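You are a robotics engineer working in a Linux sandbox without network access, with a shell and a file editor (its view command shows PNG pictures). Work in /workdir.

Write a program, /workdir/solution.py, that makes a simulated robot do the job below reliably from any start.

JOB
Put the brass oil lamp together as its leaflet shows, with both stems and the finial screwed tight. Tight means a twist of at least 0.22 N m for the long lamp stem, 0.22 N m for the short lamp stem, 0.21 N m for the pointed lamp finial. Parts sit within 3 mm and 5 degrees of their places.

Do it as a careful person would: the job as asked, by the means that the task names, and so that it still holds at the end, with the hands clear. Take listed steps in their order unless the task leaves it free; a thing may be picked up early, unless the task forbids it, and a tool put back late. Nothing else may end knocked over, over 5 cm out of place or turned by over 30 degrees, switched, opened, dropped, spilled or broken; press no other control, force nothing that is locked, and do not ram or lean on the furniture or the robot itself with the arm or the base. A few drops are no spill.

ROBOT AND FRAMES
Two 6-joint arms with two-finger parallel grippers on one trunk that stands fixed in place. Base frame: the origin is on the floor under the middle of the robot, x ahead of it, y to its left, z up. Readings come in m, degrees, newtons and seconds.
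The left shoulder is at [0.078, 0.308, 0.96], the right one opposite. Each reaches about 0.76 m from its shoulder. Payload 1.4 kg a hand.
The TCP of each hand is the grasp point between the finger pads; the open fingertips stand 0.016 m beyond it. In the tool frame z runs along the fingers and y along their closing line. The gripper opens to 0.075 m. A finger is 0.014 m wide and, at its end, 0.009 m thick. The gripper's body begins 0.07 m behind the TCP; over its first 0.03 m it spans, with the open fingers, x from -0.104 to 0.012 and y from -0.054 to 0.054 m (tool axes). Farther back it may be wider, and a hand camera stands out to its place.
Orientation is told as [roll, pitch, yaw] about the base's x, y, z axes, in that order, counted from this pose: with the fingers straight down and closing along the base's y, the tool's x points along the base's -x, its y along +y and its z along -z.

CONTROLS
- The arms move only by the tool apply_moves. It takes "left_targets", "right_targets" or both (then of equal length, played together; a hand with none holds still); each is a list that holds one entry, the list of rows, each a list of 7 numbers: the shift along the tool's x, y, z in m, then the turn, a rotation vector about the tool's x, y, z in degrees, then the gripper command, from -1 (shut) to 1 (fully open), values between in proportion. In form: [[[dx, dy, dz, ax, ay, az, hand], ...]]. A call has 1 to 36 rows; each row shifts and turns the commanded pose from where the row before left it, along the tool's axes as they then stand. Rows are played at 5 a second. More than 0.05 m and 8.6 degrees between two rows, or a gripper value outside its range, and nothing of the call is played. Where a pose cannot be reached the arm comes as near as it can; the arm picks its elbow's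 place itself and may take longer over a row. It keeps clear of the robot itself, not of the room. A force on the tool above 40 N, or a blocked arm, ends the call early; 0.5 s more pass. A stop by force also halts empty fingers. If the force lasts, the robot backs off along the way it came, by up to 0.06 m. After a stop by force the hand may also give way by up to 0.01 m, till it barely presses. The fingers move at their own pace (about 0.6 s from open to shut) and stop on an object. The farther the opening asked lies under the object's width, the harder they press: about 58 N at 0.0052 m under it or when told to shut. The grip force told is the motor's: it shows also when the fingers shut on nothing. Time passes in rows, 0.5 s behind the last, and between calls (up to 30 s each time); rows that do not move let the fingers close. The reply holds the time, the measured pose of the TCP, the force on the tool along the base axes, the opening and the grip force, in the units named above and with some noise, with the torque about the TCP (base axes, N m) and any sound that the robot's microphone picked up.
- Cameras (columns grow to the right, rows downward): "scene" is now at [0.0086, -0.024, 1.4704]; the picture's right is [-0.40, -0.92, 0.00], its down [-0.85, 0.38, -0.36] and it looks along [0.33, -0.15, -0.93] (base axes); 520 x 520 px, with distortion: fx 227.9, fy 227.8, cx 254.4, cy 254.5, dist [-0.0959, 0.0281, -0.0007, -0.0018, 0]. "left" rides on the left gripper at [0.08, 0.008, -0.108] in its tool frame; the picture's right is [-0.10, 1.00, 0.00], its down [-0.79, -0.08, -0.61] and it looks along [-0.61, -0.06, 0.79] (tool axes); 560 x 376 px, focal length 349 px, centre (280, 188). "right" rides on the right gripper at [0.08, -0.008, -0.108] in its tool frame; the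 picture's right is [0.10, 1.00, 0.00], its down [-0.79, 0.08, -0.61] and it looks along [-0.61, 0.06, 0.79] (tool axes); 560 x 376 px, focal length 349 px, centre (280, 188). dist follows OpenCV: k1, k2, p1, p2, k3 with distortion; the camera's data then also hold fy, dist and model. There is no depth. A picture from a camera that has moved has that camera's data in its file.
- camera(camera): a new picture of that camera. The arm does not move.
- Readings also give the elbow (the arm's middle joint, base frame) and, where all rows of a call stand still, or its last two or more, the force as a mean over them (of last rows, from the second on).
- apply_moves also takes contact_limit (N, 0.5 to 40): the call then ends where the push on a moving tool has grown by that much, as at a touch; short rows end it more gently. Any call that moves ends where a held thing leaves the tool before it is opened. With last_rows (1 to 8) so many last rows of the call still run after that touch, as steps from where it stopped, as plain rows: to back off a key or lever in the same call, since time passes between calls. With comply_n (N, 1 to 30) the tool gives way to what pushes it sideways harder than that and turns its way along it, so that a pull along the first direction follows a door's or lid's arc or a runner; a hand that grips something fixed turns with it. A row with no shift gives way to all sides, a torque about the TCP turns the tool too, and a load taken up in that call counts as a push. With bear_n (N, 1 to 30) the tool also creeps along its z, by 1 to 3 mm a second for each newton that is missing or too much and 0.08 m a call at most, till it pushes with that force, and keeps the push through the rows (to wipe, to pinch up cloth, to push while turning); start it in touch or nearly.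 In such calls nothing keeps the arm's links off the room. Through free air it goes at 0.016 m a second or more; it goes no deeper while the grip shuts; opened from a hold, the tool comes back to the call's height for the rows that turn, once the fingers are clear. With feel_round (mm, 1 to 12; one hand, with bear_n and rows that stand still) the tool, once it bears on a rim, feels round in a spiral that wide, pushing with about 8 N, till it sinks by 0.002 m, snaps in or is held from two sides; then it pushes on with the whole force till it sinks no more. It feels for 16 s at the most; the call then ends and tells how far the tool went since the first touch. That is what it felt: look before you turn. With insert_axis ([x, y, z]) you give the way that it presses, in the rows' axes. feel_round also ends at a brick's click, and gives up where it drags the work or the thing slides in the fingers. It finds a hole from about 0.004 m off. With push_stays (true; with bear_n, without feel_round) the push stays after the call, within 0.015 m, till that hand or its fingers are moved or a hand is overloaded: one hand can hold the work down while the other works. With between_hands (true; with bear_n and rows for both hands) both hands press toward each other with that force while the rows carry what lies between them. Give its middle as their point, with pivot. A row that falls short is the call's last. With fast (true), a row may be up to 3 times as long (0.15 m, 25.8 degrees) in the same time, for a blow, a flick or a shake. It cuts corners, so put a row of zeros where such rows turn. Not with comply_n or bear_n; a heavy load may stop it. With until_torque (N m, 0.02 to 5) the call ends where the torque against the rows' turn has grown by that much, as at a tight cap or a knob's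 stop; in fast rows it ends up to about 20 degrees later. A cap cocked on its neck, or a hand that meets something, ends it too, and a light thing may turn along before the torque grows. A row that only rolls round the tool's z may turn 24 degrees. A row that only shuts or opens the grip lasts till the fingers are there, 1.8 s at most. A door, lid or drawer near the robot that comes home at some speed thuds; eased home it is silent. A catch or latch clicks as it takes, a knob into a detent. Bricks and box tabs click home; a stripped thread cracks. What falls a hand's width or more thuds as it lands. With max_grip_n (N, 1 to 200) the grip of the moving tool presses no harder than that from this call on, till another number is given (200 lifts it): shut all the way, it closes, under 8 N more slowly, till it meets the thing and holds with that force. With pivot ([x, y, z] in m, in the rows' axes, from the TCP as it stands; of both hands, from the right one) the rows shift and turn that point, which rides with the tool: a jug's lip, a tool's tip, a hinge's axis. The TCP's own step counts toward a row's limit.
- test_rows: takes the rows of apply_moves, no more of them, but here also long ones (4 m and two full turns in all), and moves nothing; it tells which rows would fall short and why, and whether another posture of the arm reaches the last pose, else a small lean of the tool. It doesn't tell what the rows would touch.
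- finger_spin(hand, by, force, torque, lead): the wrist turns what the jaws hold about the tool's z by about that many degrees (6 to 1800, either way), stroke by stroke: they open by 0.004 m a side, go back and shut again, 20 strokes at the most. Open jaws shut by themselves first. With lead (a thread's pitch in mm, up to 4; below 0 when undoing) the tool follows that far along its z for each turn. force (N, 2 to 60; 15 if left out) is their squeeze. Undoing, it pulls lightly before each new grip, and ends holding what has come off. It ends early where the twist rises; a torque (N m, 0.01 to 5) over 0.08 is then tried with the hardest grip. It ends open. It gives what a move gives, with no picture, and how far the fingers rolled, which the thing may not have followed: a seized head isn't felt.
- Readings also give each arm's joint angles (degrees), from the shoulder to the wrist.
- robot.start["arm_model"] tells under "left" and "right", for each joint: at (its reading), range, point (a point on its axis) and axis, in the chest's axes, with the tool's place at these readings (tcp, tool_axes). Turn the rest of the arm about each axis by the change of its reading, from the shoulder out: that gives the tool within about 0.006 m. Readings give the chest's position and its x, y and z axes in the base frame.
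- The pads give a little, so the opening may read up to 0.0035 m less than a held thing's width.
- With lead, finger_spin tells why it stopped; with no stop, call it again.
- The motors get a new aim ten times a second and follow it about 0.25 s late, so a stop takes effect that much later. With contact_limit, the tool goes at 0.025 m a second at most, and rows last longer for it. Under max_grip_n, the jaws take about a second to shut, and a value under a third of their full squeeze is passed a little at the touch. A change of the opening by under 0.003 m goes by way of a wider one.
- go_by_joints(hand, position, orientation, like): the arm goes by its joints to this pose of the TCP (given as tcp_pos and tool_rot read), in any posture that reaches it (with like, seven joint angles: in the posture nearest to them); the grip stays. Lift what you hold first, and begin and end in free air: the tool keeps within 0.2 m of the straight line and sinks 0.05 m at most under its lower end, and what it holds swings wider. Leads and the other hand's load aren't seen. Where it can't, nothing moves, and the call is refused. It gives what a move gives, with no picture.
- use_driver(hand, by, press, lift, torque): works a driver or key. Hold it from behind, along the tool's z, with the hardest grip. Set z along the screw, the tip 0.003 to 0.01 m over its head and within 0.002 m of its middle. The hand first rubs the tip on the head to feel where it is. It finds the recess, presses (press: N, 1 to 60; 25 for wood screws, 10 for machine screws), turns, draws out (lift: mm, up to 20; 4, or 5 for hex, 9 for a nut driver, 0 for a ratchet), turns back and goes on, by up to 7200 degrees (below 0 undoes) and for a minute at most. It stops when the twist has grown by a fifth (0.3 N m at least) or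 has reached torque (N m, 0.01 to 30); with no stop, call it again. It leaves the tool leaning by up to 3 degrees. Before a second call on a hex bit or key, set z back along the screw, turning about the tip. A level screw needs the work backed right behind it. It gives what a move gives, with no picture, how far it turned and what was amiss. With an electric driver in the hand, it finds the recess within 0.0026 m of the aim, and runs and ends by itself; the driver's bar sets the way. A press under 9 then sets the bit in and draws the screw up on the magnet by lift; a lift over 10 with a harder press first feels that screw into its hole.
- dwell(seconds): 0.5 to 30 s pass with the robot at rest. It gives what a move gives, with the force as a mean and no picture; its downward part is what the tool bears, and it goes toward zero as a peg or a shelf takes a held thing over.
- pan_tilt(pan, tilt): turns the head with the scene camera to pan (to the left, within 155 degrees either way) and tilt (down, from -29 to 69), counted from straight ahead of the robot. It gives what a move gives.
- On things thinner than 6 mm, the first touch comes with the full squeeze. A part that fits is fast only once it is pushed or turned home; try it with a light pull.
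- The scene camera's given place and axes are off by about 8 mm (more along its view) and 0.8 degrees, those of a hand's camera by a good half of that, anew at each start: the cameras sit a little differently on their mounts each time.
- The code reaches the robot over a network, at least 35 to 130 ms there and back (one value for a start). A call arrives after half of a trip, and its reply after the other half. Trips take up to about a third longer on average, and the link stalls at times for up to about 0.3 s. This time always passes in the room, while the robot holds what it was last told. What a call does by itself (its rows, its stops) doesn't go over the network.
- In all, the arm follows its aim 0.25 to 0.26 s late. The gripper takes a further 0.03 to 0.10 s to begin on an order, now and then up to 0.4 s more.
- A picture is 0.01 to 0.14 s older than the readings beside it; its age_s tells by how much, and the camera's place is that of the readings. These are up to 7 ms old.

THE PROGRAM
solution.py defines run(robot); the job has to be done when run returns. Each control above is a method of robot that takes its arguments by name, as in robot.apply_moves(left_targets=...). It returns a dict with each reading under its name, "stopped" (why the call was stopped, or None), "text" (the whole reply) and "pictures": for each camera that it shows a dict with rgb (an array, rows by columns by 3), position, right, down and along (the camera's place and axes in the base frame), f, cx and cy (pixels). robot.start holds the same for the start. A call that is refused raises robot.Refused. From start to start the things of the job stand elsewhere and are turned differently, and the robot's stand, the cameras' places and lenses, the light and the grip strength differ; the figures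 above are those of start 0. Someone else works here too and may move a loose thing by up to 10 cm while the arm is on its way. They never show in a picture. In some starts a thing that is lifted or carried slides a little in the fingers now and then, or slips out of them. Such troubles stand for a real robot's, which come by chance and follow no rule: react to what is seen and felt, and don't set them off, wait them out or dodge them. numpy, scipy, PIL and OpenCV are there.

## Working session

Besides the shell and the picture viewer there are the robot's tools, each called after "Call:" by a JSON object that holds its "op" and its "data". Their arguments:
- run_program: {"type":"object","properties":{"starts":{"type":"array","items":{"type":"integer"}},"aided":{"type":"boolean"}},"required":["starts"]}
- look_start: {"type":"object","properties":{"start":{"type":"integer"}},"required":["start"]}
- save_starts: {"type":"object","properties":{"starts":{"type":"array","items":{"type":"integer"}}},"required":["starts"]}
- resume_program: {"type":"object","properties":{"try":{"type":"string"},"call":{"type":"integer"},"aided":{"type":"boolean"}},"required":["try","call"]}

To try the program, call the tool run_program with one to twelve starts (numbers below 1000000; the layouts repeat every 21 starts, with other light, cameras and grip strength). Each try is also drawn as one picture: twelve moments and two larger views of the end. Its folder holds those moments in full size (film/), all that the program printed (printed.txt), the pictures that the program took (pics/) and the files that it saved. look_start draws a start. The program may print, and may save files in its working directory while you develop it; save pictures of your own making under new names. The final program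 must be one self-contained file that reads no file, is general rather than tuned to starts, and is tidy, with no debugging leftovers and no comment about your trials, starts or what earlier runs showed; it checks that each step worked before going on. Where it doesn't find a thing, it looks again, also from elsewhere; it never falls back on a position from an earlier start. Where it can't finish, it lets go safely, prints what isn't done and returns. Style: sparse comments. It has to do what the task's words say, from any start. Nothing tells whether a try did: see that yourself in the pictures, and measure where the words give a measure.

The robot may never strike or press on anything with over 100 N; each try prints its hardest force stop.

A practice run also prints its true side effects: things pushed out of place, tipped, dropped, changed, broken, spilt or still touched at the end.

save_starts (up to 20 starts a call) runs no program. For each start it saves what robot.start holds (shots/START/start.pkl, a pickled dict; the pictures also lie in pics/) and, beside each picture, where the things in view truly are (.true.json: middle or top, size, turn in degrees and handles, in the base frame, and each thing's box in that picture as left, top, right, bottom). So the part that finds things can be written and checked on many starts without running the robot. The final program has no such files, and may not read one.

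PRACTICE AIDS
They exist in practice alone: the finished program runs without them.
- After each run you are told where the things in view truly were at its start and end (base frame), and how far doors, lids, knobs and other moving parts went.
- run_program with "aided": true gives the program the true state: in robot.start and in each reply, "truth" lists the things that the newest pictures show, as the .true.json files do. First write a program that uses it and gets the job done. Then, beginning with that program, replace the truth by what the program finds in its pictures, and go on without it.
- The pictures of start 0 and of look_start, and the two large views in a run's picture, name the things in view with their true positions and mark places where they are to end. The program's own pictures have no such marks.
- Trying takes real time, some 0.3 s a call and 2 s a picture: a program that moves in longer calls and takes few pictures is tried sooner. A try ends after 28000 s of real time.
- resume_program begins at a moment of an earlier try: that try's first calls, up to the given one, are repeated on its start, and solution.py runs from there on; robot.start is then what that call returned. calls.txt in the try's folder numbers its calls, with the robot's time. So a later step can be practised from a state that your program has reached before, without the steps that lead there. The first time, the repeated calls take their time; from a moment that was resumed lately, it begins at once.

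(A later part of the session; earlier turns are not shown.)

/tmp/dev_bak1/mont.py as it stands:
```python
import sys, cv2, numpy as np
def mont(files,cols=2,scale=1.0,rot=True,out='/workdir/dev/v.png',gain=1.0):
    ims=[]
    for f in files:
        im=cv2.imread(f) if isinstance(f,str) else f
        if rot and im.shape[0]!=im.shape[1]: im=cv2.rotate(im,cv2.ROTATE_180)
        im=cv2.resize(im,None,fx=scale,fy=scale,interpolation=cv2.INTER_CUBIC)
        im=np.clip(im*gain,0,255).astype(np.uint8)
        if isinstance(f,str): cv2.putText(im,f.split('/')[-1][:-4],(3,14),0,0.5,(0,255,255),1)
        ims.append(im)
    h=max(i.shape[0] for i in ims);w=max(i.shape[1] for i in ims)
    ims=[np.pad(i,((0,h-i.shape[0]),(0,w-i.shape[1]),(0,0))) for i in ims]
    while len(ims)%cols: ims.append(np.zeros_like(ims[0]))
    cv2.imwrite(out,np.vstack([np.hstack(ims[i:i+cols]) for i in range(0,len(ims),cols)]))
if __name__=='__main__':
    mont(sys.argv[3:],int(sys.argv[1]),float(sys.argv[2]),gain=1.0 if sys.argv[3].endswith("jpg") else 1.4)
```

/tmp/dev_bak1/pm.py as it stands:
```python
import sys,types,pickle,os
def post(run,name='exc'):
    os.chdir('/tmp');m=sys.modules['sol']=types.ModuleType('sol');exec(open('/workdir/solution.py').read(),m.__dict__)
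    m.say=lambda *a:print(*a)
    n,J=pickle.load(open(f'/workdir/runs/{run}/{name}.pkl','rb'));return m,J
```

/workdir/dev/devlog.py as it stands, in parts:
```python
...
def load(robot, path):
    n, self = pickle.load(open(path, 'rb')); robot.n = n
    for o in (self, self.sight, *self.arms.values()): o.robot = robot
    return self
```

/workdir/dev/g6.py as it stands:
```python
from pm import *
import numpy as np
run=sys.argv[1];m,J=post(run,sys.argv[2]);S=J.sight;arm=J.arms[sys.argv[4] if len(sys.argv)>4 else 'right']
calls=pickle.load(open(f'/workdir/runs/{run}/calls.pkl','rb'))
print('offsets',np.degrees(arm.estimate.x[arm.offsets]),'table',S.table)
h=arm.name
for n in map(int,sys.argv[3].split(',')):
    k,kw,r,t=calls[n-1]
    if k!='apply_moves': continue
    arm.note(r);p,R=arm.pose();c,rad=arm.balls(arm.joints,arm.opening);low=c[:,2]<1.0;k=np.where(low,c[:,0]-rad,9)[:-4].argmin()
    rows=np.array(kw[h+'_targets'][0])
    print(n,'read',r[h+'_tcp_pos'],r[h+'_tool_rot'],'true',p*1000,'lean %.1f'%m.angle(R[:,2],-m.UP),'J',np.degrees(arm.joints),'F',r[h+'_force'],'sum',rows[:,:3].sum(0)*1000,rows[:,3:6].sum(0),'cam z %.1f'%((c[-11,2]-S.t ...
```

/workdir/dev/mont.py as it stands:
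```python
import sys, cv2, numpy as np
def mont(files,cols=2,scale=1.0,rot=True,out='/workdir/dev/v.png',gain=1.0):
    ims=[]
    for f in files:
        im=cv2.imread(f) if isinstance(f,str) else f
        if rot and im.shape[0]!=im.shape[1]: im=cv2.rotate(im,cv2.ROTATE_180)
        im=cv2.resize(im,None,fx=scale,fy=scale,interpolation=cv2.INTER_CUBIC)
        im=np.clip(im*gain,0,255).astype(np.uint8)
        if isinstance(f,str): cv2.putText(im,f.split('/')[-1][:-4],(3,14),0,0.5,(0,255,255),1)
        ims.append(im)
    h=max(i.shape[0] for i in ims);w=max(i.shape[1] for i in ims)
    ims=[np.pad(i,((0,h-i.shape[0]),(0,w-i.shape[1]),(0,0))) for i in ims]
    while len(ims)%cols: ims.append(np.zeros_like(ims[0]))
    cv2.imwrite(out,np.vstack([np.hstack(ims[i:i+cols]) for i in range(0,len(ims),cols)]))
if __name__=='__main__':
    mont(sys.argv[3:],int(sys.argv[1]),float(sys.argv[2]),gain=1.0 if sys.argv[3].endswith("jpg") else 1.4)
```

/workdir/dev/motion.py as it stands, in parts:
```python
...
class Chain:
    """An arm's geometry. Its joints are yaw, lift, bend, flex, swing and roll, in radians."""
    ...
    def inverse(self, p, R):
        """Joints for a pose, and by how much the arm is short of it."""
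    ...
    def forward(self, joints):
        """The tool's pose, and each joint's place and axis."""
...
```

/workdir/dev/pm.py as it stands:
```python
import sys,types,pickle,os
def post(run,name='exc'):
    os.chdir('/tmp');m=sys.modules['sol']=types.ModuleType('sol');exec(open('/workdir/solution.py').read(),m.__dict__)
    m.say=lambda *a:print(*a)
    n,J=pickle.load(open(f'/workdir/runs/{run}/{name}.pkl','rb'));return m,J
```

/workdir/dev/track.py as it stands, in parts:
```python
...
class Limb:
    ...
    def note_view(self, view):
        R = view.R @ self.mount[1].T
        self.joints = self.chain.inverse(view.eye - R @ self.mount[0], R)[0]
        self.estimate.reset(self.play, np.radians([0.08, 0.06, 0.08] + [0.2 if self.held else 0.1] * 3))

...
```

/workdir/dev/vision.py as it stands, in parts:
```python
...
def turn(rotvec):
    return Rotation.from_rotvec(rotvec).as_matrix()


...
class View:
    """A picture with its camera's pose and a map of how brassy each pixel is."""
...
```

```bash
cd /workdir/dev && grep -n "pick\|TROUBLE\|look\|miss" /workdir/runs/026_start4/log.txt | sed -n 10,26p | cut -c1-200; python3 g6.py 026_start4 drip 20,21,22,23,24,25,26,27,28,29,30,31,32,33,34,35,36 | cut -c1-260
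```

```text
19:pick drip dish right 0 (np.int64(45),)
20:[23] look right [ 0.5 -0.8  0.5] [-0.1 -0.2  0.1] drip 0.85/314 bead 0.69/31 
21:[25] look right [0.2 0.1 0.4] [-0.1 -0.1  0. ] drip 0.86/440 
22:      miss [('drip dish', array([ 10.4, 412. ]), False)]
23:[27] look right [0. 0. 0.] [0. 0. 0.]  
24:TROUBLE the drip dish has been moved
25:[28] look scene [-0.1  0.3 -1. ] [-0.  -0.1 -0.1] lamp 0.82/59 long 0.87/33 bead 0.74/14 shor 0.74/28 oil  0.43/13 fini 0.91/21 
26:[30] look scene [-0.1  0.2 -0.8] [-0.  -0.1  0. ] lamp 0.82/60 drip 0.93/74 long 0.81/35 bead 0.82/14 shor 0.76/28 oil  0.87/28 fini 0.91/21 ['FRESH drip dish']
27:pick drip dish right 0 (np.int64(50),)
28:[33] look right [-0.1 -0.2  0. ] [-0.1 -0.   0.1] drip 0.86/370 bead 0.84/23 
29:[35] look right [ 0.  -0.2 -0. ] [-0.1 -0.  -0. ] drip 0.79/481 
30:[37] look right [ 0.2 -0.1  0.2] [-0.  -0.1 -0. ] drip 0.66/523 
33:[41] look right [-0.1  0.   0.1] [ 0. -0.  0.] drip 0.62/530 
35:[43] look right [2.5 0.4 1.1] [ 0.1 -0.5 -0.3] lamp 0.87/86 drip 0.69/506 bead 0.90/35 oil  0.81/48 fini 0.93/36 
37:[44] look scene [-0.  -0.3  0.3] [ 0.  0. -0.] lamp 0.82/27 drip 0.93/23 long 0.82/34 bead 0.77/14 shor 0.73/28 fini 0.91/21 
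38:[48] look right [1.3 0.4 0.5] [ 0.1 -0.3 -0.1] lamp 0.85/88 drip 0.71/501 bead 0.95/37 oil  0.82/48 fini 0.84/36 
41:[51] look right [1.1 0.  0.4] [ 0.  -0.2 -0.3] lamp 0.62/125 drip 0.70/502 bead 0.74/30 oil  0.68/58 fini 0.87/43 
offsets [-0.3 -0.3  0.3  4.2 -0.3  0.4] table 0.7362635948431604
21 read [0.6755, -0.2232, 0.8329] [-0.5, -49.9, 8.0] true [ 667.7 -226.5  822.2] lean 45.0 J [ 7.1 53.3 59.1 17.7  0.2 -0.6] F [-8.7, -0.6, 0.7] sum [ -36.  -267.5   69.6] [ 41.2 -13.2  57.3] cam z 110.1 minx 43 [ 529.2 -252.   846.3] 0.019
22 read [0.6756, -0.2226, 0.8332] [-0.8, -49.9, 8.1] true [ 667.8 -225.9  822.5] lean 45.0 J [ 7.2 53.3 59.  17.7 -0.1 -0.6] F [-0.7, 0.8, 0.8] sum [0. 0. 0.] [0. 0. 0.] cam z 110.4 minx 43 [ 529.3 -251.1  846.6] 0.019
24 read [0.7168, -0.2198, 0.7949] [-0.6, -50.4, 7.8] true [ 709.6 -223.   783.7] lean 45.4 J [ 7.  67.9 40.  21.7  0.  -0.5] F [-11.4, -1.0, 1.5] sum [ 5.   1.2 56.6] [-0.1  0.1  0.1] cam z 70.5 minx 45 [ 570.2 -239.2  983.6] 0.04
26 read [0.7727, -0.2097, 0.8166] [-0.3, -60.1, 7.8] true [ 768.7 -212.8  801.9] lean 55.0 J [ 7.2 81.5 14.1 24.3  0.2 -0.3] F [-4.0, -1.0, 14.8] sum [ 3.7  0.2 35.7] [-0.2  0.5 -0. ] cam z 64.9 minx 46 [ 549.8 -240.   992.7] 0.04
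29 read [0.1833, -0.5095, 0.983] [-1.5, -15.0, -48.6] true [ 181.2 -489.9  980. ] lean 10.2 J [-58.5 -10.8  99.1  76.6   1.1  -9.6] F [2.0, -2.6, 1.0] sum [ 295.6 -528.6 -398.8] [30.6 36.  46.1] cam z 343.8 minx 20 [ 154.9 -506.9  997.6] 0.006
31 read [0.6788, -0.2271, 0.8275] [-0.5, -54.7, 7.5] true [ 671.9 -230.1  815.6] lean 49.8 J [ 6.7 52.6 65.4  7.4  0.2 -0.5] F [-2.6, -1.0, 2.0] sum [-255.7  495.6  317.2] [-32.1 -41.7 -43.9] cam z 91.6 minx 43 [ 531.7 -254.6  827.9] 0.019
32 read [0.679, -0.2269, 0.8274] [-0.5, -54.7, 7.5] true [ 672.1 -229.9  815.5] lean 49.8 J [ 6.7 52.6 65.3  7.4  0.1 -0.5] F [-5.8, -0.2, 1.6] sum [0. 0. 0.] [0. 0. 0.] cam z 91.5 minx 43 [ 531.9 -254.4  827.8] 0.019
34 read [0.7225, -0.2213, 0.793] [-0.6, -55.4, 7.6] true [ 716.3 -224.3  780.5] lean 50.4 J [ 6.8 66.7 46.4 11.5  0.1 -0.5] F [-11.0, -1.7, 1.9] sum [ 4.6  0.3 55.2] [ 0.  -0.   0.1] cam z 55.0 minx 46 [ 518.7 -247.   998.3] 0.04
36 read [0.7469, -0.2178, 0.7717] [-0.4, -54.9, 7.6] true [ 741.1 -220.8  758.9] lean 49.9 J [ 6.8 77.9 28.1 19.1  0.3 -0.5] F [-11.9, -1.7, 3.6] sum [ 3.2  1.7 35. ] [-0.1  0.4  0. ] cam z 34.7 minx 47 [ 497.2 -249.5  998.3] 0.04
```

```bash
cd /workdir/dev && python3 - <<'E'
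import pickle
c=pickle.load(open('/workdir/runs/026_start4/calls.pkl','rb'))
for n in (24,26,36):
    print(n,c[n-1][1]);print(c[n-1][2]['text'][:1200]);print()
c=pickle.load(open('/workdir/runs/026_start18/calls.pkl','rb'))
k=0
for n,x in enumerate(c):
    t=x[2].get('text','')
    if 'reach' in t and k<3: print(n+1,t[:900]);print();k+=1
E
```

```text
24 {'right_targets': [[[0.0016474586921863873, 0.0014781357089209773, 0.01428027860895319, 0.038558102576106555, -0.007287217728202779, -0.09405339083223696, 0.3333333333333335], [0.0011182713461564435, -7.275533058247226e-05, 0.014142561619657656, -0.052601563964416675, 0.03996861332537252, 0.0519362904772607, 0.3333333333333335], [0.001107699920058023, -8.630610681038563e-05, 0.01411501334783357, -0.05266285686357534, 0.03872042893912377, 0.051994226675848736, 0.3333333333333335], [0.001102418263471329, -9.974415290641388e-05, 0.01407910798999975, -0.05272132980329056, 0.03737891267817362, 0.05204432636837605, 0.3333333333333335]]]}
time_s: 51.5
left_tcp_pos: [0.1811, 0.4919, 0.9837]
left_tool_rot: [0.3, -10.7, 49.6]
left_force: [0.0, 1.3, -0.4]
left_moment: [-0.04, 0.05, -0.06]
left_opening: 0.0748
left_grasp_force: 0.2
left_joint angles: [-57.1, -10.2, 0.0, 112.1, 67.5, 88.8, -7.4]
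left_elbow: [0.0469, 0.2746, 1.2189]
right_tcp_pos: [0.7168, -0.2198, 0.7949]
right_tool_rot: [-0.6, -50.4, 7.8]
right_force: [-11.4, -1.0, 1.5]
right_moment: [0.04, -0.08, -0.02]
right_opening: 0.0501
right_grasp_force: 0.0
right_joint angles: [7.0, 67.9, 0.0, 53.7, 8.0, 90.0, -0.5]
right_elbow: [0.3218, -0.2659, 1.0578]
right joints allow a turn about the tool's z of: [120.0, -120.0]
chest position: [-0.0001, 0.0001, 0.9599]
chest axes: [[1.0, 0.0, 0.0], [0.0, 1.0, 0.0], [0.0, 0.0, 1.0]]
head pan, tilt: [-12.6, 61.0]

26 {'right_targets': [[[-0.00035258009915306154, 1.302485682549937e-05, 0.0032132735067066385, -0.014947176343474049, 0.03508420696653855, -0.0006379018626619542, 0.3333333333333335], [-0.0003997322463284935, 2.6960339621662362e-05, 0.00616666399045584, -0.02989916653137919, 0.07016617253828661, -0.0012446642776859978, 0.3333333333333335], [6.628776808743735e-05, 3.494241710973614e-05, 0.007207032474923852, -0.03738299080065343, 0.08770347965111976, -0.0014974488792783077, 0.3333333333333335], [0.0006870136984811425, 3.669069505677725e-05, 0.006631428387592727, -0.03739303559031783, 0.08769872611435324, -0.0014325875168790002, 0.3333333333333335], [0.0012992482931289961, 3.94451659420088e-05, 0.00603690424407192, -0.037403085955987986, 0.0876939239168779, -0.0013677329695362755, 0.3333333333333335], [0.001473078002496305, 3.395705600590772e-05, 0.004389675706759026, -0.029929711142192037, 0.07015164783670465, -0.0010474961554882856, 0.3333333333333335], [0.000878863056143269, 1.780733405614586e-05, 0.002045447100116993, -0.014967271465281014, 0.035074651251422145, -0.0005081860334711483, 0.3333333333333335]]]}
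time_s: 54.0
left_tcp_pos: [0.1811, 0.4919, 0.9837]
left_tool_rot: [0.2, -10.7, 49.6]
left_force: [0.7, 0.6, -0.8]
left_moment: [0.02, 0.05, -0.04]
left_opening: 0.0748
left_grasp_force: 0.0
left_joint angles: [-57.1, -10.2, 0.0, 112.1, 67.5, 88.8, -7.4]
left_elbow: [0.0469, 0.2746, 1.2189]
right_tcp_pos: [0.7727, -0.2097, 0.8166]
right_tool_rot: [-0.3, -60.1, 7.8]
right_force: [-4.0, -1.0, 14.8]
right_moment: [-0.01, 0.22, -0.01]
right_opening: 0.0501
right_grasp_force: 0.1
right_joint angles: [7.2, 81.3, 0.0, 28.2, 10.4, 89.7, -0.3]
right_elbow: [0.34, -0.2646, 1.001]
right joints allow a turn about the tool's z of: [120.0, -120.0]
chest position: [-0.0004, 0.0002, 0.9599]
chest axes: [[1.0, 0.0, 0.0004], [0.0, 1.0, -0.0001], [-0.0004, 0.0001, 1.0]]
head pan, tilt: [-12.6, 61.0]

36 {'right_targets': [[[-0.00014447803164668242, 0.00014427118992189179, 0.0036078596208854907, -0.008240076627014373, 0.03941289234412786, 0.0019044851857008703, 0.3333333333333335], [-2.54583906693852e-05, 0.00029663683257171364, 0.0070355574348868015, -0.01663970196597367, 0.07976366192086788, 0.003825776493330681, 0.3333333333333335], [0.00046224741057144733, 0.00037821611872736297, 0.008280208507398665, -0.02073204645122424, 0.09971050631218493, 0.004728879370246368, 0.3333333333333335], [0.0010016182397969016, 0.00038513769260140995, 0.007689993635446172, -0.020656874224732658, 0.09971704056148681, 0.004669670632959748, 0.3333333333333335], [0.0011823062293478655, 0.0003121774760037177, 0.005714294897695936, -0.01647131627197164, 0.07977829858715581, 0.0036931490183901776, 0.3333333333333335], [0.000715764468055273, 0.00015713111795864258, 0.002708210762512417, -0.008217581464821957, 0.0398906945978419, 0.001832390141365879, 0.3333333333333335]]]}
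time_s: 73.1
left_tcp_pos: [0.1812, 0.4919, 0.9837]
left_tool_rot: [0.2, -10.7, 49.6]
left_force: [-0.9, 0.0, 0.0]
left_moment: [0.01, 0.03, -0.03]
left_opening: 0.0748
left_grasp_force: 0.0
left_joint angles: [-57.2, -10.2, 0.0, 112.1, 67.5, 88.8, -7.4]
left_elbow: [0.0437, 0.277, 1.2205]
right_tcp_pos: [0.7469, -0.2178, 0.7717]
right_tool_rot: [-0.4, -54.9, 7.6]
right_force: [-11.9, -1.7, 3.6]
right_moment: [-0.05, 0.01, 0.0]
right_opening: 0.0501
right_grasp_force: 0.1
right_joint angles: [6.8, 77.9, 0.0, 42.0, 5.2, 89.8, -0.5]
right_elbow: [0.3344, -0.2672, 1.0181]
right joints allow a turn about the tool's z of: [120.0, -120.0]
chest position: [-0.0001, 0.0001, 0.9599]
chest axes: [[1.0, 0.0, 0.0], [0.0, 1.0, 0.0], [0.0, 0.0, 1.0]]
head pan, tilt: [-12.6, 61.0]

237 time_s: 386.9
left_tcp_pos: [0.1807, 0.4918, 0.9837]
left_tool_rot: [0.1, -10.8, 50.0]
left_force: [0.3, -0.6, 0.2]
left_moment: [-0.02, 0.0, 0.01]
left_opening: 0.0748
left_grasp_force: 0.0
left_joint angles: [-57.3, -10.3, 0.0, 112.2, 67.4, 88.8, -7.3]
left_elbow: [0.0489, 0.2747, 1.2193]
right_tcp_pos: [0.2898, 0.111, 0.7783]
right_tool_rot: [-1.9, -18.1, 18.6]
right_force: [-0.8, -0.2, 1.7]
right_moment: [-0.03, 0.0, -0.03]
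right_opening: 0.0545
right_grasp_force: 0.0
right_joint angles: [62.1, 50.3, 0.0, 78.4, 39.3, 103.8, 42.3]
right_elbow: [0.1642, -0.1033, 1.1302]
right hand out of reach, approached as far as the arm can: row 4 (row 4: the arm would meet the robot's body; short by 0.006 m and 0.0 degrees)
right joints allow a turn about the tool's z of: [0.0, -120.0]
chest position: [-0.0001, -0.0001, 0.96]
chest axes: [[1.0, 0.0, 0.0], [0.0, 1.0, 0.0], [0.0, 0.0, 1.0]]
head pan,

251 time_s: 403.4
left_tcp_pos: [0.1807, 0.4918, 0.9838]
left_tool_rot: [0.1, -10.8, 50.0]
left_force: [-0.8, -0.1, 0.4]
left_moment: [0.02, -0.01, -0.01]
left_opening: 0.0748
left_grasp_force: 0.2
left_joint angles: [-57.4, -10.3, 0.0, 112.2, 67.4, 88.7, -7.3]
left_elbow: [0.0489, 0.2747, 1.2193]
right_tcp_pos: [0.2897, 0.1185, 0.7806]
right_tool_rot: [-1.4, -19.1, 17.8]
right_force: [-2.3, -5.4, 1.2]
right_moment: [-0.03, 0.06, -0.03]
right_opening: 0.0545
right_grasp_force: 0.0
right_joint angles: [62.7, 50.7, 0.0, 77.1, 39.4, 104.4, 43.5]
right_elbow: [0.164, -0.1039, 1.1274]
right hand out of reach, approached as far as the arm can: row 3 (row 3: the arm would meet the robot's body; short by 0.011 m and 0.0 degrees)
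right joints allow a turn about the tool's z of: [0.0, -120.0]
chest position: [-0.0001, -0.0001, 0.96]
chest axes: [[1.0, 0.0, 0.0], [0.0, 1.0, 0.0], [0.0, 0.0, 1.0]]
head 

302 time_s: 496.2
left_tcp_pos: [0.1808, 0.4918, 0.9838]
left_tool_rot: [0.1, -10.8, 49.9]
left_force: [-0.2, -0.5, 0.2]
left_moment: [0.02, 0.0, 0.02]
left_opening: 0.0748
left_grasp_force: 0.1
left_joint angles: [-57.4, -10.3, 0.0, 112.2, 67.4, 88.7, -7.3]
left_elbow: [0.0489, 0.2747, 1.2193]
right_tcp_pos: [0.2342, 0.0134, 0.8217]
right_tool_rot: [31.1, -29.0, 32.1]
right_force: [2.4, 0.4, 1.7]
right_moment: [-0.54, 0.45, 0.3]
right_opening: 0.0332
right_grasp_force: 55.9
right_joint angles: [49.1, 14.3, 0.0, 137.8, -8.3, 68.1, 16.0]
right_elbow: [0.1156, -0.237, 1.2137]
right hand out of reach, approached as far as the arm can: row 1 (row 1: the arm would meet the robot's body; short by 0.003 m and 2.0 degrees)
right joints allow a turn about the tool's z of: [100.0, -80.0]
chest position: [-0.0001, -0.0001, 0.96]
chest axes: [[1.0, 0.0, 0.0], [0.0, 1.0, 0.0], [0.0, 0.0, 1.0]]
head pan, 
```

```bash
cd /workdir/dev && ls /workdir/runs/026_start4 | head -30; ls /workdir/runs/026_start4/film; python3 mont.py 3 0.9 /workdir/runs/026_start4/d025.jpg /workdir/runs/026_start4/d027.jpg /workdir/runs/026_start4/d037.jpg; python3 - <<'E'
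import pickle
c=pickle.load(open('/workdir/runs/026_start4/calls.pkl','rb'))
print(c[26][2]); print(c[27][2]); print([ (t['name'],t['centre']) for t in c[25][3].values()])
E
```

```text
bead.pkl
calls.pkl
calls.txt
d005.jpg
d007.jpg
d009.jpg
d011.jpg
d013.jpg
d015.jpg
d017.jpg
d019.jpg
d020.jpg
d023.jpg
d025.jpg
d027.jpg
d028.jpg
d030.jpg
d033.jpg
d035.jpg
d037.jpg
d041.jpg
d043.jpg
d044.jpg
d048.jpg
d051.jpg
d055.jpg
d056.jpg
d059.jpg
d061.jpg
d063.jpg
00_0s.png
01_50s.png
02_81s.png
03_118s.png
04_208s.png
05_285s.png
06_374s.png
07_491s.png
08_570s.png
09_688s.png
10_807s.png
11_971s.png
{'stopped': None, 'text': 'taken', 'taken': ''}
{'stopped': None, 'text': 'taken', 'taken': ''}
[('lamp foot', [0.493, -0.2, 0.773]), ('round drip dish', [0.752, -0.213, 0.744]), ('ribbed lamp bead', [0.642, -0.108, 0.745]), ('spouted oil dish', [0.614, -0.328, 0.745]), ('long lamp stem', [0.39, 0.08, 0.79]), ('short lamp stem', [0.461, 0.061, 0.777]), ('pointed lamp finial', [0.483, -0.033, 0.762])]
```

View /workdir/dev/v.png

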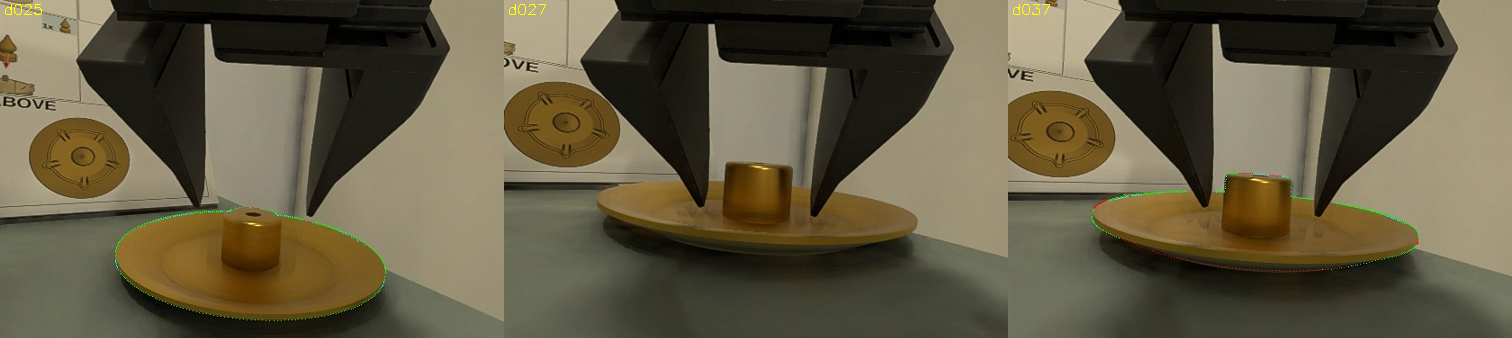

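```bash
cd /workdir/dev && ls /workdir/runs/026_start4/pics | head -30; sed -n 24,30p /workdir/runs/026_start4/calls.txt; python3 - <<'E'
from pm import *
import json,glob,numpy as np
m,J=post('026_start4','drip');arm=J.arms['right']
for f in sorted(glob.glob('/workdir/runs/026_start4/pics/*right.json'))[8:16]:
    d=json.load(open(f));d['rgb']=np.zeros((10,10,3));
    for k in ('f','cx','cy'): d.setdefault(k,100)
    try:
        v=m.View(d);arm.note_view(v);print(f[-16:],d.get('age_s'),np.degrees(arm.joints),arm.chain.forward(arm.joints)[0]*1000)
    except Exception as e: print(e,d.keys())
E
```

```text
000_left.json
000_left.png
000_right.json
000_right.png
000_scene.json
000_scene.png
004_scene.json
004_scene.png
007_right.json
007_right.png
009_right.json
009_right.png
012_right.json
012_right.png
014_right.json
014_right.png
017_right.json
017_right.png
019_right.json
019_right.png
022_right.json
022_right.png
024_right.json
024_right.png
025_scene.json
025_scene.png
029_right.json
029_right.png
031_right.json
031_right.png
24 51.5 s apply_moves
25 51.6 s camera
26 54.0 s apply_moves
27 54.2 s camera
28 54.9 s camera
29 61.6 s apply_moves
30 61.7 s camera
s/024_right.json 0.043 [ 25.8  28.1  90.6  38.2  21.6 -48. ] [435.9 -83.5 838.7]
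s/029_right.json 0.029 [ 7.2 53.3 59.1 17.7 -0.1 -0.5] [ 675.6 -222.8  833.2]
s/031_right.json 0.052 [ 7.  67.9 40.  21.7  0.1 -0.5] [ 716.8 -219.8  794.8]
s/033_right.json 0.049 [ 7.1 81.5 14.8 24.1  0.3 -0.2] [ 771.2 -210.   811.7]
s/041_right.json 0.039 [ 6.7 52.6 65.5  7.2  0.2 -0.4] [ 678.7 -227.1  827.1]
s/043_right.json 0.036 [ 6.7 66.6 46.4 11.5  0.2 -0.4] [ 722.5 -221.6  793.1]
s/045_right.json 0.041 [ 6.8 77.7 28.5 18.8  0.3 -0.4] [ 746.6 -218.   771.6]
s/050_right.json 0.043 [ 7.4 77.6 21.6 28.9 -0.2  0.2] [ 742.7 -211.8  792.5]
```

```bash
cd /workdir/dev && cat > t2.py <<'E'
from pm import *
import numpy as np,glob
from scipy.spatial.transform import Rotation as Ro
m,J=post('026_start4','drip')
for d in sorted(glob.glob('/workdir/runs/02[2-9]*')+glob.glob('/workdir/runs/0[3-9]*')):
    if len(sys.argv)>1 and not any(a in d for a in sys.argv[1:]): continue
    try: calls=pickle.load(open(d+'/calls.pkl','rb'))
    except Exception: continue
    s=int(d.split('start')[1]);
    if s>20: continue
    st=pickle.load(open(f'/workdir/shots/{s}/start.pkl','rb'))
    for h in ('left','right'):
        ch=m.Chain(st['arm_model'][h],np.array(st['chest position']))
        rd=lambda r:(np.array(r[h+'_tcp_pos']),Ro.from_euler('xyz',r[h+'_tool_rot'],degrees=True).as_matrix()@m.TOOL_DOWN)
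        p,R=rd(st)
        for n,c in enumerate(calls):
            if c[0]!='apply_moves' or h+'_targets' not in c[1]: continue
            if c[2]['stopped'] or 'out of reach' in c[2]['text']: p,R=rd(c[2]);continue
            lo=99
            for row in np.array(c[1][h+'_targets'][0]):
                p=p+R@row[:3];R=R@m.turn(np.radians(row[3:6]));lo=min(lo,np.degrees(ch.inverse(p,R)[0][2]))
            q=np.degrees(ch.inverse(p,R)[0]);a=np.degrees(ch.inverse(*rd(c[2]))[0])
            if lo<27 or np.abs(q-a).max()>7: print(d[-11:],h[0],n+1,'min bend %.1f'%lo,'cmd',q,'meas-cmd',a-q,(rd(c[2])[0]-p)*1000,c[2][h+'_force'])
E
python3 t2.py | cut -c1-220 | head -70
```

```text
/022_start1 r 22 min bend 18.2 cmd [11.7 81.5 18.2 33.9 -1.   1.3] meas-cmd [-0.1 -1.   1.7 -1.4  0.3 -0.2] [1.2 0.2 3.2] [-10.5, -2.9, 1.3]
/022_start1 r 24 min bend 14.9 cmd [11.7 83.2 14.9 35.7 -0.9  1.4] meas-cmd [-0.1 -1.7  3.3 -2.4  0.2 -0.1] [ 0.7 -0.1  2.7] [-10.9, -2.5, 2.5]
/022_start1 r 25 min bend 14.9 cmd [11.7 83.2 14.9 35.7 -0.9  1.4] meas-cmd [-0.1 -1.6  3.2 -2.4  0.3 -0.1] [ 0.9 -0.6  2.2] [-8.0, -1.5, 1.7]
/022_start1 r 26 min bend 14.8 cmd [11.6 79.2 14.8 39.3 -1.   1.4] meas-cmd [ 0.  -1.   3.5  0.1  0.   0. ] [-10.6  -1.8 -12.3] [15.5, 2.6, -5.9]
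/022_start1 r 28 min bend 18.7 cmd [ 17.   17.3 109.1   6.4  -0.3   0.9] meas-cmd [ 0.   0.3  0.1  2.4 -0.1  0.3] [-8.7 -2.5 -8.3] [5.3, 0.8, -3.1]
022_start11 r 8 min bend 21.8 cmd [27.4 55.6 26.1 88.1 -6.2 69.1] meas-cmd [-0.   0.8 -2.1  1.1  0.1 -0.3] [1.5 0.9 2.3] [-8.4, -4.6, -2.1]
022_start11 r 47 min bend 20.3 cmd [20.3 81.9 20.3 25.5  3.5  0.5] meas-cmd [ 0.2  0.7 -1.7  0.7 -0.4  0. ] [1.4 2.4 1.6] [-13.3, -4.4, 3.1]
022_start11 r 49 min bend 15.2 cmd [20.3 84.1 15.2 28.1  3.6  0.5] meas-cmd [ 0.2  0.9 -2.2  0.9 -0.5  0.1] [2.  2.  2.5] [-10.7, -3.9, 3.7]
022_start11 r 50 min bend 15.2 cmd [20.3 84.1 15.2 28.1  3.6  0.5] meas-cmd [ 0.2  0.9 -2.1  1.2 -0.3  0. ] [0.2 2.  0.4] [-11.6, -5.1, 1.1]
022_start11 r 51 min bend 13.6 cmd [20.3 80.8 13.6 32.9  3.7  0.5] meas-cmd [ 0.2  1.4 -1.6  2.3 -0.3 -0. ] [ -6.   -0.8 -12.2] [-0.5, -1.2, -5.8]
022_start11 r 53 min bend 17.6 cmd [ 35.5  22.7 103.8   0.5   3.1   1. ] meas-cmd [ 0.4  0.4 -0.7  3.  -0.4  0.2] [-6.6 -2.  -7.7] [5.0, 2.9, -5.0]
022_start14 r 23 min bend 26.0 cmd [10.4 79.1 26.  24.9 -2.5  3.2] meas-cmd [-0.  -0.4  0.3  0.2  0.5 -0.1] [-0.9  1.   1.4] [-9.9, -2.2, 2.4]
022_start14 r 24 min bend 25.4 cmd [10.4 80.2 25.7 24.2 -2.5  3.2] meas-cmd [-0.1 -0.4 -0.2 -0.3  0.5 -0.2] [3.  1.2 6.3] [-6.8, -1.5, 4.5]
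022_start14 r 31 min bend 18.4 cmd [  9.9  77.3  18.4  43.6  21.  -21.3] meas-cmd [ 0.   0.6 -1.5  0.5 -0.3  0.5] [ 2.3 -0.   1.3] [-10.9, -1.9, 1.9]
022_start14 r 33 min bend 18.5 cmd [ 10.2  79.4  18.9  41.5  21.2 -21.6] meas-cmd [ 0.  -0.5  1.1 -0.7 -0.3  0.3] [-0.1 -0.7  0.1] [-10.6, -2.1, 2.6]
022_start14 r 35 min bend 17.7 cmd [ 10.2  81.1  17.7  40.8  21.3 -21.5] meas-cmd [ 0.1  0.5 -1.3  0.7 -0.4  0.1] [1.4 0.1 1.6] [-9.0, -2.0, 2.0]
022_start14 r 36 min bend 18.2 cmd [ 10.2  80.1  19.9  39.6  21.3 -21.3] meas-cmd [ 0.1  0.1 -0.3 -0.4 -0.4  0.1] [2.4 0.5 1.6] [12.9, 1.9, -0.9]
022_start14 r 37 min bend 19.8 cmd [ 10.2  81.   19.8  38.7  21.3 -21.3] meas-cmd [-0.  -0.5  0.  -0.9  0.4  0.3] [4.5 1.7 7.3] [-8.3, -1.6, 5.2]
022_start14 r 38 min bend 22.1 cmd [ 13.2  67.8  47.2  23.7  19.4 -18.9] meas-cmd [-0.2  0.1 -0.5 -3.  -0.4 -0.5] [13.6 -0.6  8.4] [9.5, -0.8, 0.4]
022_start14 r 47 min bend 16.5 cmd [13.2 82.5 16.5 36.4 -0.3  1.6] meas-cmd [-0.  -1.6  2.8 -1.9  0.2 -0.1] [0.5 0.3 3.6] [-12.8, -3.5, 1.8]
022_start14 r 49 min bend 14.1 cmd [13.1 83.8 14.1 37.7 -0.4  1.7] meas-cmd [ 0.1 -1.   1.5 -1.1  0.1  0. ] [1.2 1.2 3.8] [-8.8, -2.5, 1.3]
022_start14 r 50 min bend 14.1 cmd [13.1 83.8 14.1 37.7 -0.4  1.7] meas-cmd [ 0.1 -0.4  0.5 -0.9  0.1 -0. ] [2.4 1.7 3.9] [6.8, 1.8, 0.8]
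022_start14 r 51 min bend 10.4 cmd [13.2 81.6 10.4 43.  -0.4  1.6] meas-cmd [ 0.   0.   1.1  1.3  0.2 -0. ] [ -8.8  -1.4 -10.8] [11.0, 3.3, -6.2]
022_start14 r 53 min bend 14.1 cmd [17.  26.3 95.8 12.3 -0.   1.5] meas-cmd [ 0.1  0.5  0.2  1.9 -0.1  0.1] [-8.2 -2.2 -9.5] [4.6, 1.4, -3.2]
022_start14 r 191 min bend 16.5 cmd [34.4 79.4 16.5 54.1 -0.5  2.2] meas-cmd [ 0.4 -2.2  4.  -2.1  1.  -1. ] [-4.8  4.1  2.7] [-7.4, -5.3, 1.3]
022_start14 r 193 min bend 15.5 cmd [34.1 79.9 15.5 54.8 -0.8  2.5] meas-cmd [ 0.4 -2.1  3.9 -2.2  0.9 -0.9] [-4.1  4.1  2.2] [-10.3, -7.5, 2.4]
022_start14 r 194 min bend 15.5 cmd [34.1 79.9 15.5 54.8 -0.8  2.5] meas-cmd [ 0.4 -1.8  3.2 -1.7  0.7 -0.7] [-4.2  4.4  2.6] [-5.3, -3.1, 0.7]
022_start14 r 195 min bend 10.8 cmd [34.  78.3 10.8 61.  -0.9  2.4] meas-cmd [ 0.3 -1.3  3.6 -0.5  0.9 -0.8] [-9.8 -0.5 -6.5] [-5.0, -2.8, -4.8]
022_start14 r 210 min bend 24.4 cmd [34.6 71.3 24.4 54.4  2.9 -3.1] meas-cmd [ 0.   1.2 -1.   1.4  0.  -0. ] [-4.3 -2.4 -8.8] [8.7, 6.6, -5.6]
022_start14 r 212 min bend 25.2 cmd [16.8 30.2 57.7 61.6 -0.   2.6] meas-cmd [ 0.1  0.3  0.4  1.1 -0.5  0. ] [-5.5 -2.4 -6.2] [8.0, 3.2, -0.7]
022_start14 r 419 min bend 17.3 cmd [17.  38.2 17.3 97.6 -0.2  1.4] meas-cmd [ 0.  -0.2  0.6 -0.8  0.   0.1] [ 2.   1.  -0.4] [-6.7, -2.5, -4.5]
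022_start14 r 420 min bend 17.8 cmd [  0.5  32.7  28.7  97.6  39.9 -57.3] meas-cmd [ 0.2  0.2  0.2 -0.4 -0.2  0.6] [ 1.1  1.3 -2.4] [4.8, -0.1, 0.1]
/022_start5 r 8 min bend 20.0 cmd [24.9 64.5 20.  89.4 -7.5 55.7] meas-cmd [-0.1 -0.2 -0.1  0.2  0.1 -0.4] [ 0.1 -1.3  1.8] [3.5, 1.2, 0.8]
/022_start5 r 10 min bend 22.8 cmd [ 62.5  37.   81.1  53.7 -41.3  90.7] meas-cmd [-0.2 -0.1  0.4 -0.1  0.4 -0.3] [-0.6 -1.8 -1.3] [2.0, 6.1, -1.3]
/022_start5 r 22 min bend 22.3 cmd [20.3 76.5 22.3 52.3 -1.4 -1.1] meas-cmd [-0.1 -0.6  1.  -0.7  0.3 -0.3] [ 0.7 -0.8  1.4] [-9.7, -3.8, 1.1]
/022_start5 r 24 min bend 22.3 cmd [20.3 76.5 22.3 52.3 -1.4 -1.1] meas-cmd [-0.1 -0.4  0.5 -0.7  0.1 -0.3] [ 2.  -0.6  1.9] [7.9, 1.9, 2.3]
/022_start5 r 25 min bend 19.0 cmd [20.2 73.9 19.  57.5 -1.3 -1.3] meas-cmd [-0.1  0.9 -0.3  1.2  0.  -0.2] [-6.  -3.3 -9.6] [-1.2, -0.2, -5.1]
/022_start5 r 27 min bend 22.6 cmd [17.8 22.8 93.4 34.7 -1.1 -2. ] meas-cmd [-0.1  0.5 -0.5  2.  -0.1 -0. ] [-5.5 -3.1 -3.8] [5.8, 2.6, -3.5]
/022_start5 r 151 min bend 17.5 cmd [46.7 78.1 17.5 60.1 -1.4 -1. ] meas-cmd [ 0.5 -2.4  4.1 -1.9  0.8 -0.7] [-6.3  2.8  3.8] [3.9, 4.1, 1.1]
/022_start5 r 153 min bend 15.1 cmd [46.5 79.3 15.1 61.3 -1.6 -0.9] meas-cmd [ 0.4 -3.1  5.6 -2.9  0.9 -0.5] [-5.8  2.9  4. ] [-2.0, -2.1, 2.0]
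/022_start5 r 154 min bend 15.1 cmd [46.5 79.3 15.1 61.3 -1.6 -0.9] meas-cmd [ 0.5 -2.5  4.3 -2.2  0.6 -0.4] [-5.8  3.1  3.6] [-5.8, -5.3, 2.6]
/022_start5 r 155 min bend 10.7 cmd [46.4 77.4 10.7 67.3 -1.7 -0.7] meas-cmd [ 0.4 -1.4  3.9 -1.   0.8 -0.5] [-9.6 -1.5 -6.6] [-1.8, -1.9, -5.4]
/022_start5 r 157 min bend 13.5 cmd [17.5 19.6 71.8 63.  -1.  -1.1] meas-cmd [-0.2  0.2  0.3  1.   0.4 -0.6] [-4.9 -2.3 -4.5] [7.4, 2.3, -1.9]
/023_start0 l 50 min bend 20.9 cmd [-41.5  63.4  20.9  90.6  -4.   39.7] meas-cmd [ 0.   0.6 -1.3  0.7  0.2 -0.1] [ 1.2 -0.   0.9] [-8.2, 7.7, -0.4]
/023_start0 l 52 min bend 24.7 cmd [ -3.3  11.7 120.4  36.3 -38.9  54.3] meas-cmd [-0.  -0.2 -0.   0.4  0.3  0. ] [-0.8  0.6  0.5] [-4.6, -0.9, 0.5]
/024_start0 r 12 min bend 20.1 cmd [31.5 66.  20.1 88.4 -4.9 62.2] meas-cmd [-0.1 -1.1  1.8 -1.1 -0.2 -0.2] [ 0.5 -1.4  1.7] [3.3, 2.3, 1.7]
/024_start0 r 14 min bend 20.4 cmd [ 23.5  55.2  30.7  86.3   8.7 -68.8] meas-cmd [ 0.1 -0.3  0.7 -0.4 -0.3  0.2] [-0.8 -0.5 -1. ] [11.6, 4.9, 0.5]
/025_start3 l 175 min bend 19.2 cmd [-30.8  72.5  19.2  58.5 -24.   38. ] meas-cmd [-0.2 -1.5  1.8 -0.8  0.1 -0.5] [-1.7 -1.6  5.9] [3.7, -2.3, 0.9]
/025_start3 l 177 min bend 21.2 cmd [ -0.8  33.1  73.9  65.8 -20.7  82.8] meas-cmd [-0.1 -0.3  0.1  0.2  0.1 -0. ] [-0.8 -0.1  1.9] [-4.7, -1.5, 0.8]
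/025_start3 r 12 min bend 22.9 cmd [ 36.1  59.1  22.9  87.7 -17.3  67.1] meas-cmd [-0.   0.2 -0.7  0.2 -0.2 -0.3] [1.3 0.1 1.6] [-8.2, -6.3, -2.1]
/025_start3 r 14 min bend 23.1 cmd [ 12.8  52.5  33.3  87.8  17.7 -72. ] meas-cmd [ 0.   0.2  0.2 -0.2 -0.4  0.5] [-0.7 -1.  -2.9] [8.5, 2.3, 0.9]
/025_start3 r 85 min bend 20.5 cmd [ 45.7  60.3  20.5  85.7  13.8 -56.1] meas-cmd [-0.  -1.6  2.6 -1.1 -0.1  0.4] [-1.8 -2.3  2.1] [-1.7, -2.6, 1.1]
/025_start3 r 87 min bend 21.7 cmd [ 48.1  44.8  41.   81.2   8.2 -13.1] meas-cmd [-0.1  0.2 -0.3  0.3  0.3 -0.2] [ 0.2 -0.1 -0.2] [-4.7, -5.4, -2.4]
/025_start3 r 105 min bend 21.4 cmd [ 39.2  77.2  21.4  71.9  40.7 106.3] meas-cmd [ 0.1  0.5  0.1  0.6 -2.3 -0.4] [ -0.1  -4.4 -10.8] [9.3, 6.1, -5.0]
/025_start3 r 107 min bend 18.9 cmd [ 38.9  79.6  18.9  71.6  42.4 106.6] meas-cmd [ 0.   0.2 -0.2  0.9 -2.6 -0.4] [ 1.  -4.3 -7.8] [-2.2, -2.1, -2.4]
/025_start3 r 109 min bend 17.7 cmd [ 38.9  81.   17.7  71.8  43.3 106.8] meas-cmd [-0.1 -0.4  1.   0.1 -2.4 -0.3] [ 1.6 -4.7 -7.2] [-1.3, -1.6, -0.9]
/025_start3 r 111 min bend 18.9 cmd [ 38.9  81.3  18.9  70.7  40.2 106.6] meas-cmd [-0.  -0.2  0.8 -0.2  0.2 -0.1] [-1.3 -1.  -1.1] [-0.4, -0.8, -1.3]
/025_start3 r 112 min bend 19.2 cmd [ 34.9  75.8  19.2  79.   40.6 101.6] meas-cmd [ 0.  -0.7  1.6 -0.5  0.8  0.3] [-2.7 -0.1  1.4] [9.3, 5.8, -1.7]
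/025_start3 r 114 min bend 20.5 cmd [46.  48.3 55.7 50.8  0.3  3.3] meas-cmd [-0.2  0.  -0.1  0.7  0.9  0.2] [-2.3 -0.8  0.1] [2.7, 2.6, -0.1]
/026_start1 r 26 min bend 19.8 cmd [11.3 80.9 19.8 32.8 -0.7  1.2] meas-cmd [-0.1  0.5 -1.3  0.4  0.1 -0.1] [2.6 0.1 2.6] [-11.0, -1.4, 1.4]
/026_start1 r 28 min bend 17.6 cmd [11.5 82.  17.6 34.  -0.7  1.3] meas-cmd [ 0.  -0.3  0.1 -0.3  0.  -0.2] [1.5 0.5 3.2] [-10.6, -2.2, 1.7]
/026_start1 r 29 min bend 17.6 cmd [11.5 82.  17.6 34.  -0.7  1.3] meas-cmd [-0.  -0.  -0.2 -0.1  0.3 -0.1] [1.  0.5 1.6] [-3.9, -1.2, 1.3]
/026_start1 r 30 min bend 16.3 cmd [11.5 78.5 16.3 38.4 -0.6  1.2] meas-cmd [ 0.2 -0.5  2.1  0.8 -0.   0. ] [ -9.8  -0.1 -10.6] [12.5, 2.4, -5.8]
/026_start1 r 32 min bend 20.1 cmd [ 16.3  17.4 109.    6.6   2.   -1. ] meas-cmd [-0.   0.4 -0.   2.2  0.  -0.4] [-7.7 -2.6 -8.4] [7.1, 0.6, -3.9]
/026_start1 r 157 min bend 21.3 cmd [28.8 76.9 21.3 50.  -0.7  1.8] meas-cmd [ 0.2 -1.   1.6 -1.2  0.5 -0.8] [-1.1  3.1  2.2] [-9.2, -4.9, 1.5]
/026_start1 r 159 min bend 19.3 cmd [28.7 77.9 19.3 51.2 -1.   2.1] meas-cmd [ 0.3 -0.6  0.9 -0.7  0.7 -0.9] [-1.   4.   2.1] [-9.8, -5.2, 1.7]
/026_start1 r 160 min bend 19.3 cmd [28.7 77.9 19.3 51.2 -1.   2.1] meas-cmd [ 0.2 -0.5  0.7 -0.6  0.6 -0.6] [-0.5  3.4  2.1] [-9.2, -5.7, 1.6]
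/026_start1 r 161 min bend 14.6 cmd [28.7 76.2 14.6 57.6 -0.9  2.2] meas-cmd [ 0.3 -0.9  2.8 -0.6  0.6 -0.7] [-7.8  0.4 -6.5] [-5.0, -2.3, -4.4]
/026_start1 r 163 min bend 16.6 cmd [16.7 17.9 75.4 53.2  0.8 -1.2] meas-cmd [ 0.   0.7 -0.1  1.3  0.3 -1.1] [-4.7 -1.2 -6.6] [7.4, 2.1, -2.3]
026_start11 l 469 min bend 25.2 cmd [-57.7  36.2  25.2  98.3  47.1 -69.6] meas-cmd [ 0.   1.2 -2.2  1.8  0.  -1. ] [ 0.1 -0.1 -0.5] [0.8, -1.3, 2.7]Traceback (most recent call last):
  File "/workdir/dev/t2.py", line 23, in <module>
    if lo<27 or np.abs(q-a).max()>7: print(d[-11:],h[0],n+1,'min bend %.1f'%lo,'cmd',q,'meas-cmd',a-q,(rd(c[2])[0]-p)*1000,c[2][h+'_force'])
                                     ~~~~~^^^^^^^^^^^^^^^^^^^^^^^^^^^^^^^^^^^^^^^^^^^^^^^^^^^^^^^^^^^^^^^^^^^^^^^^^^^^^^^^^^^^^^^^^^^^^^^^^^
BrokenPipeError: [Errno 32] Broken pipe
```

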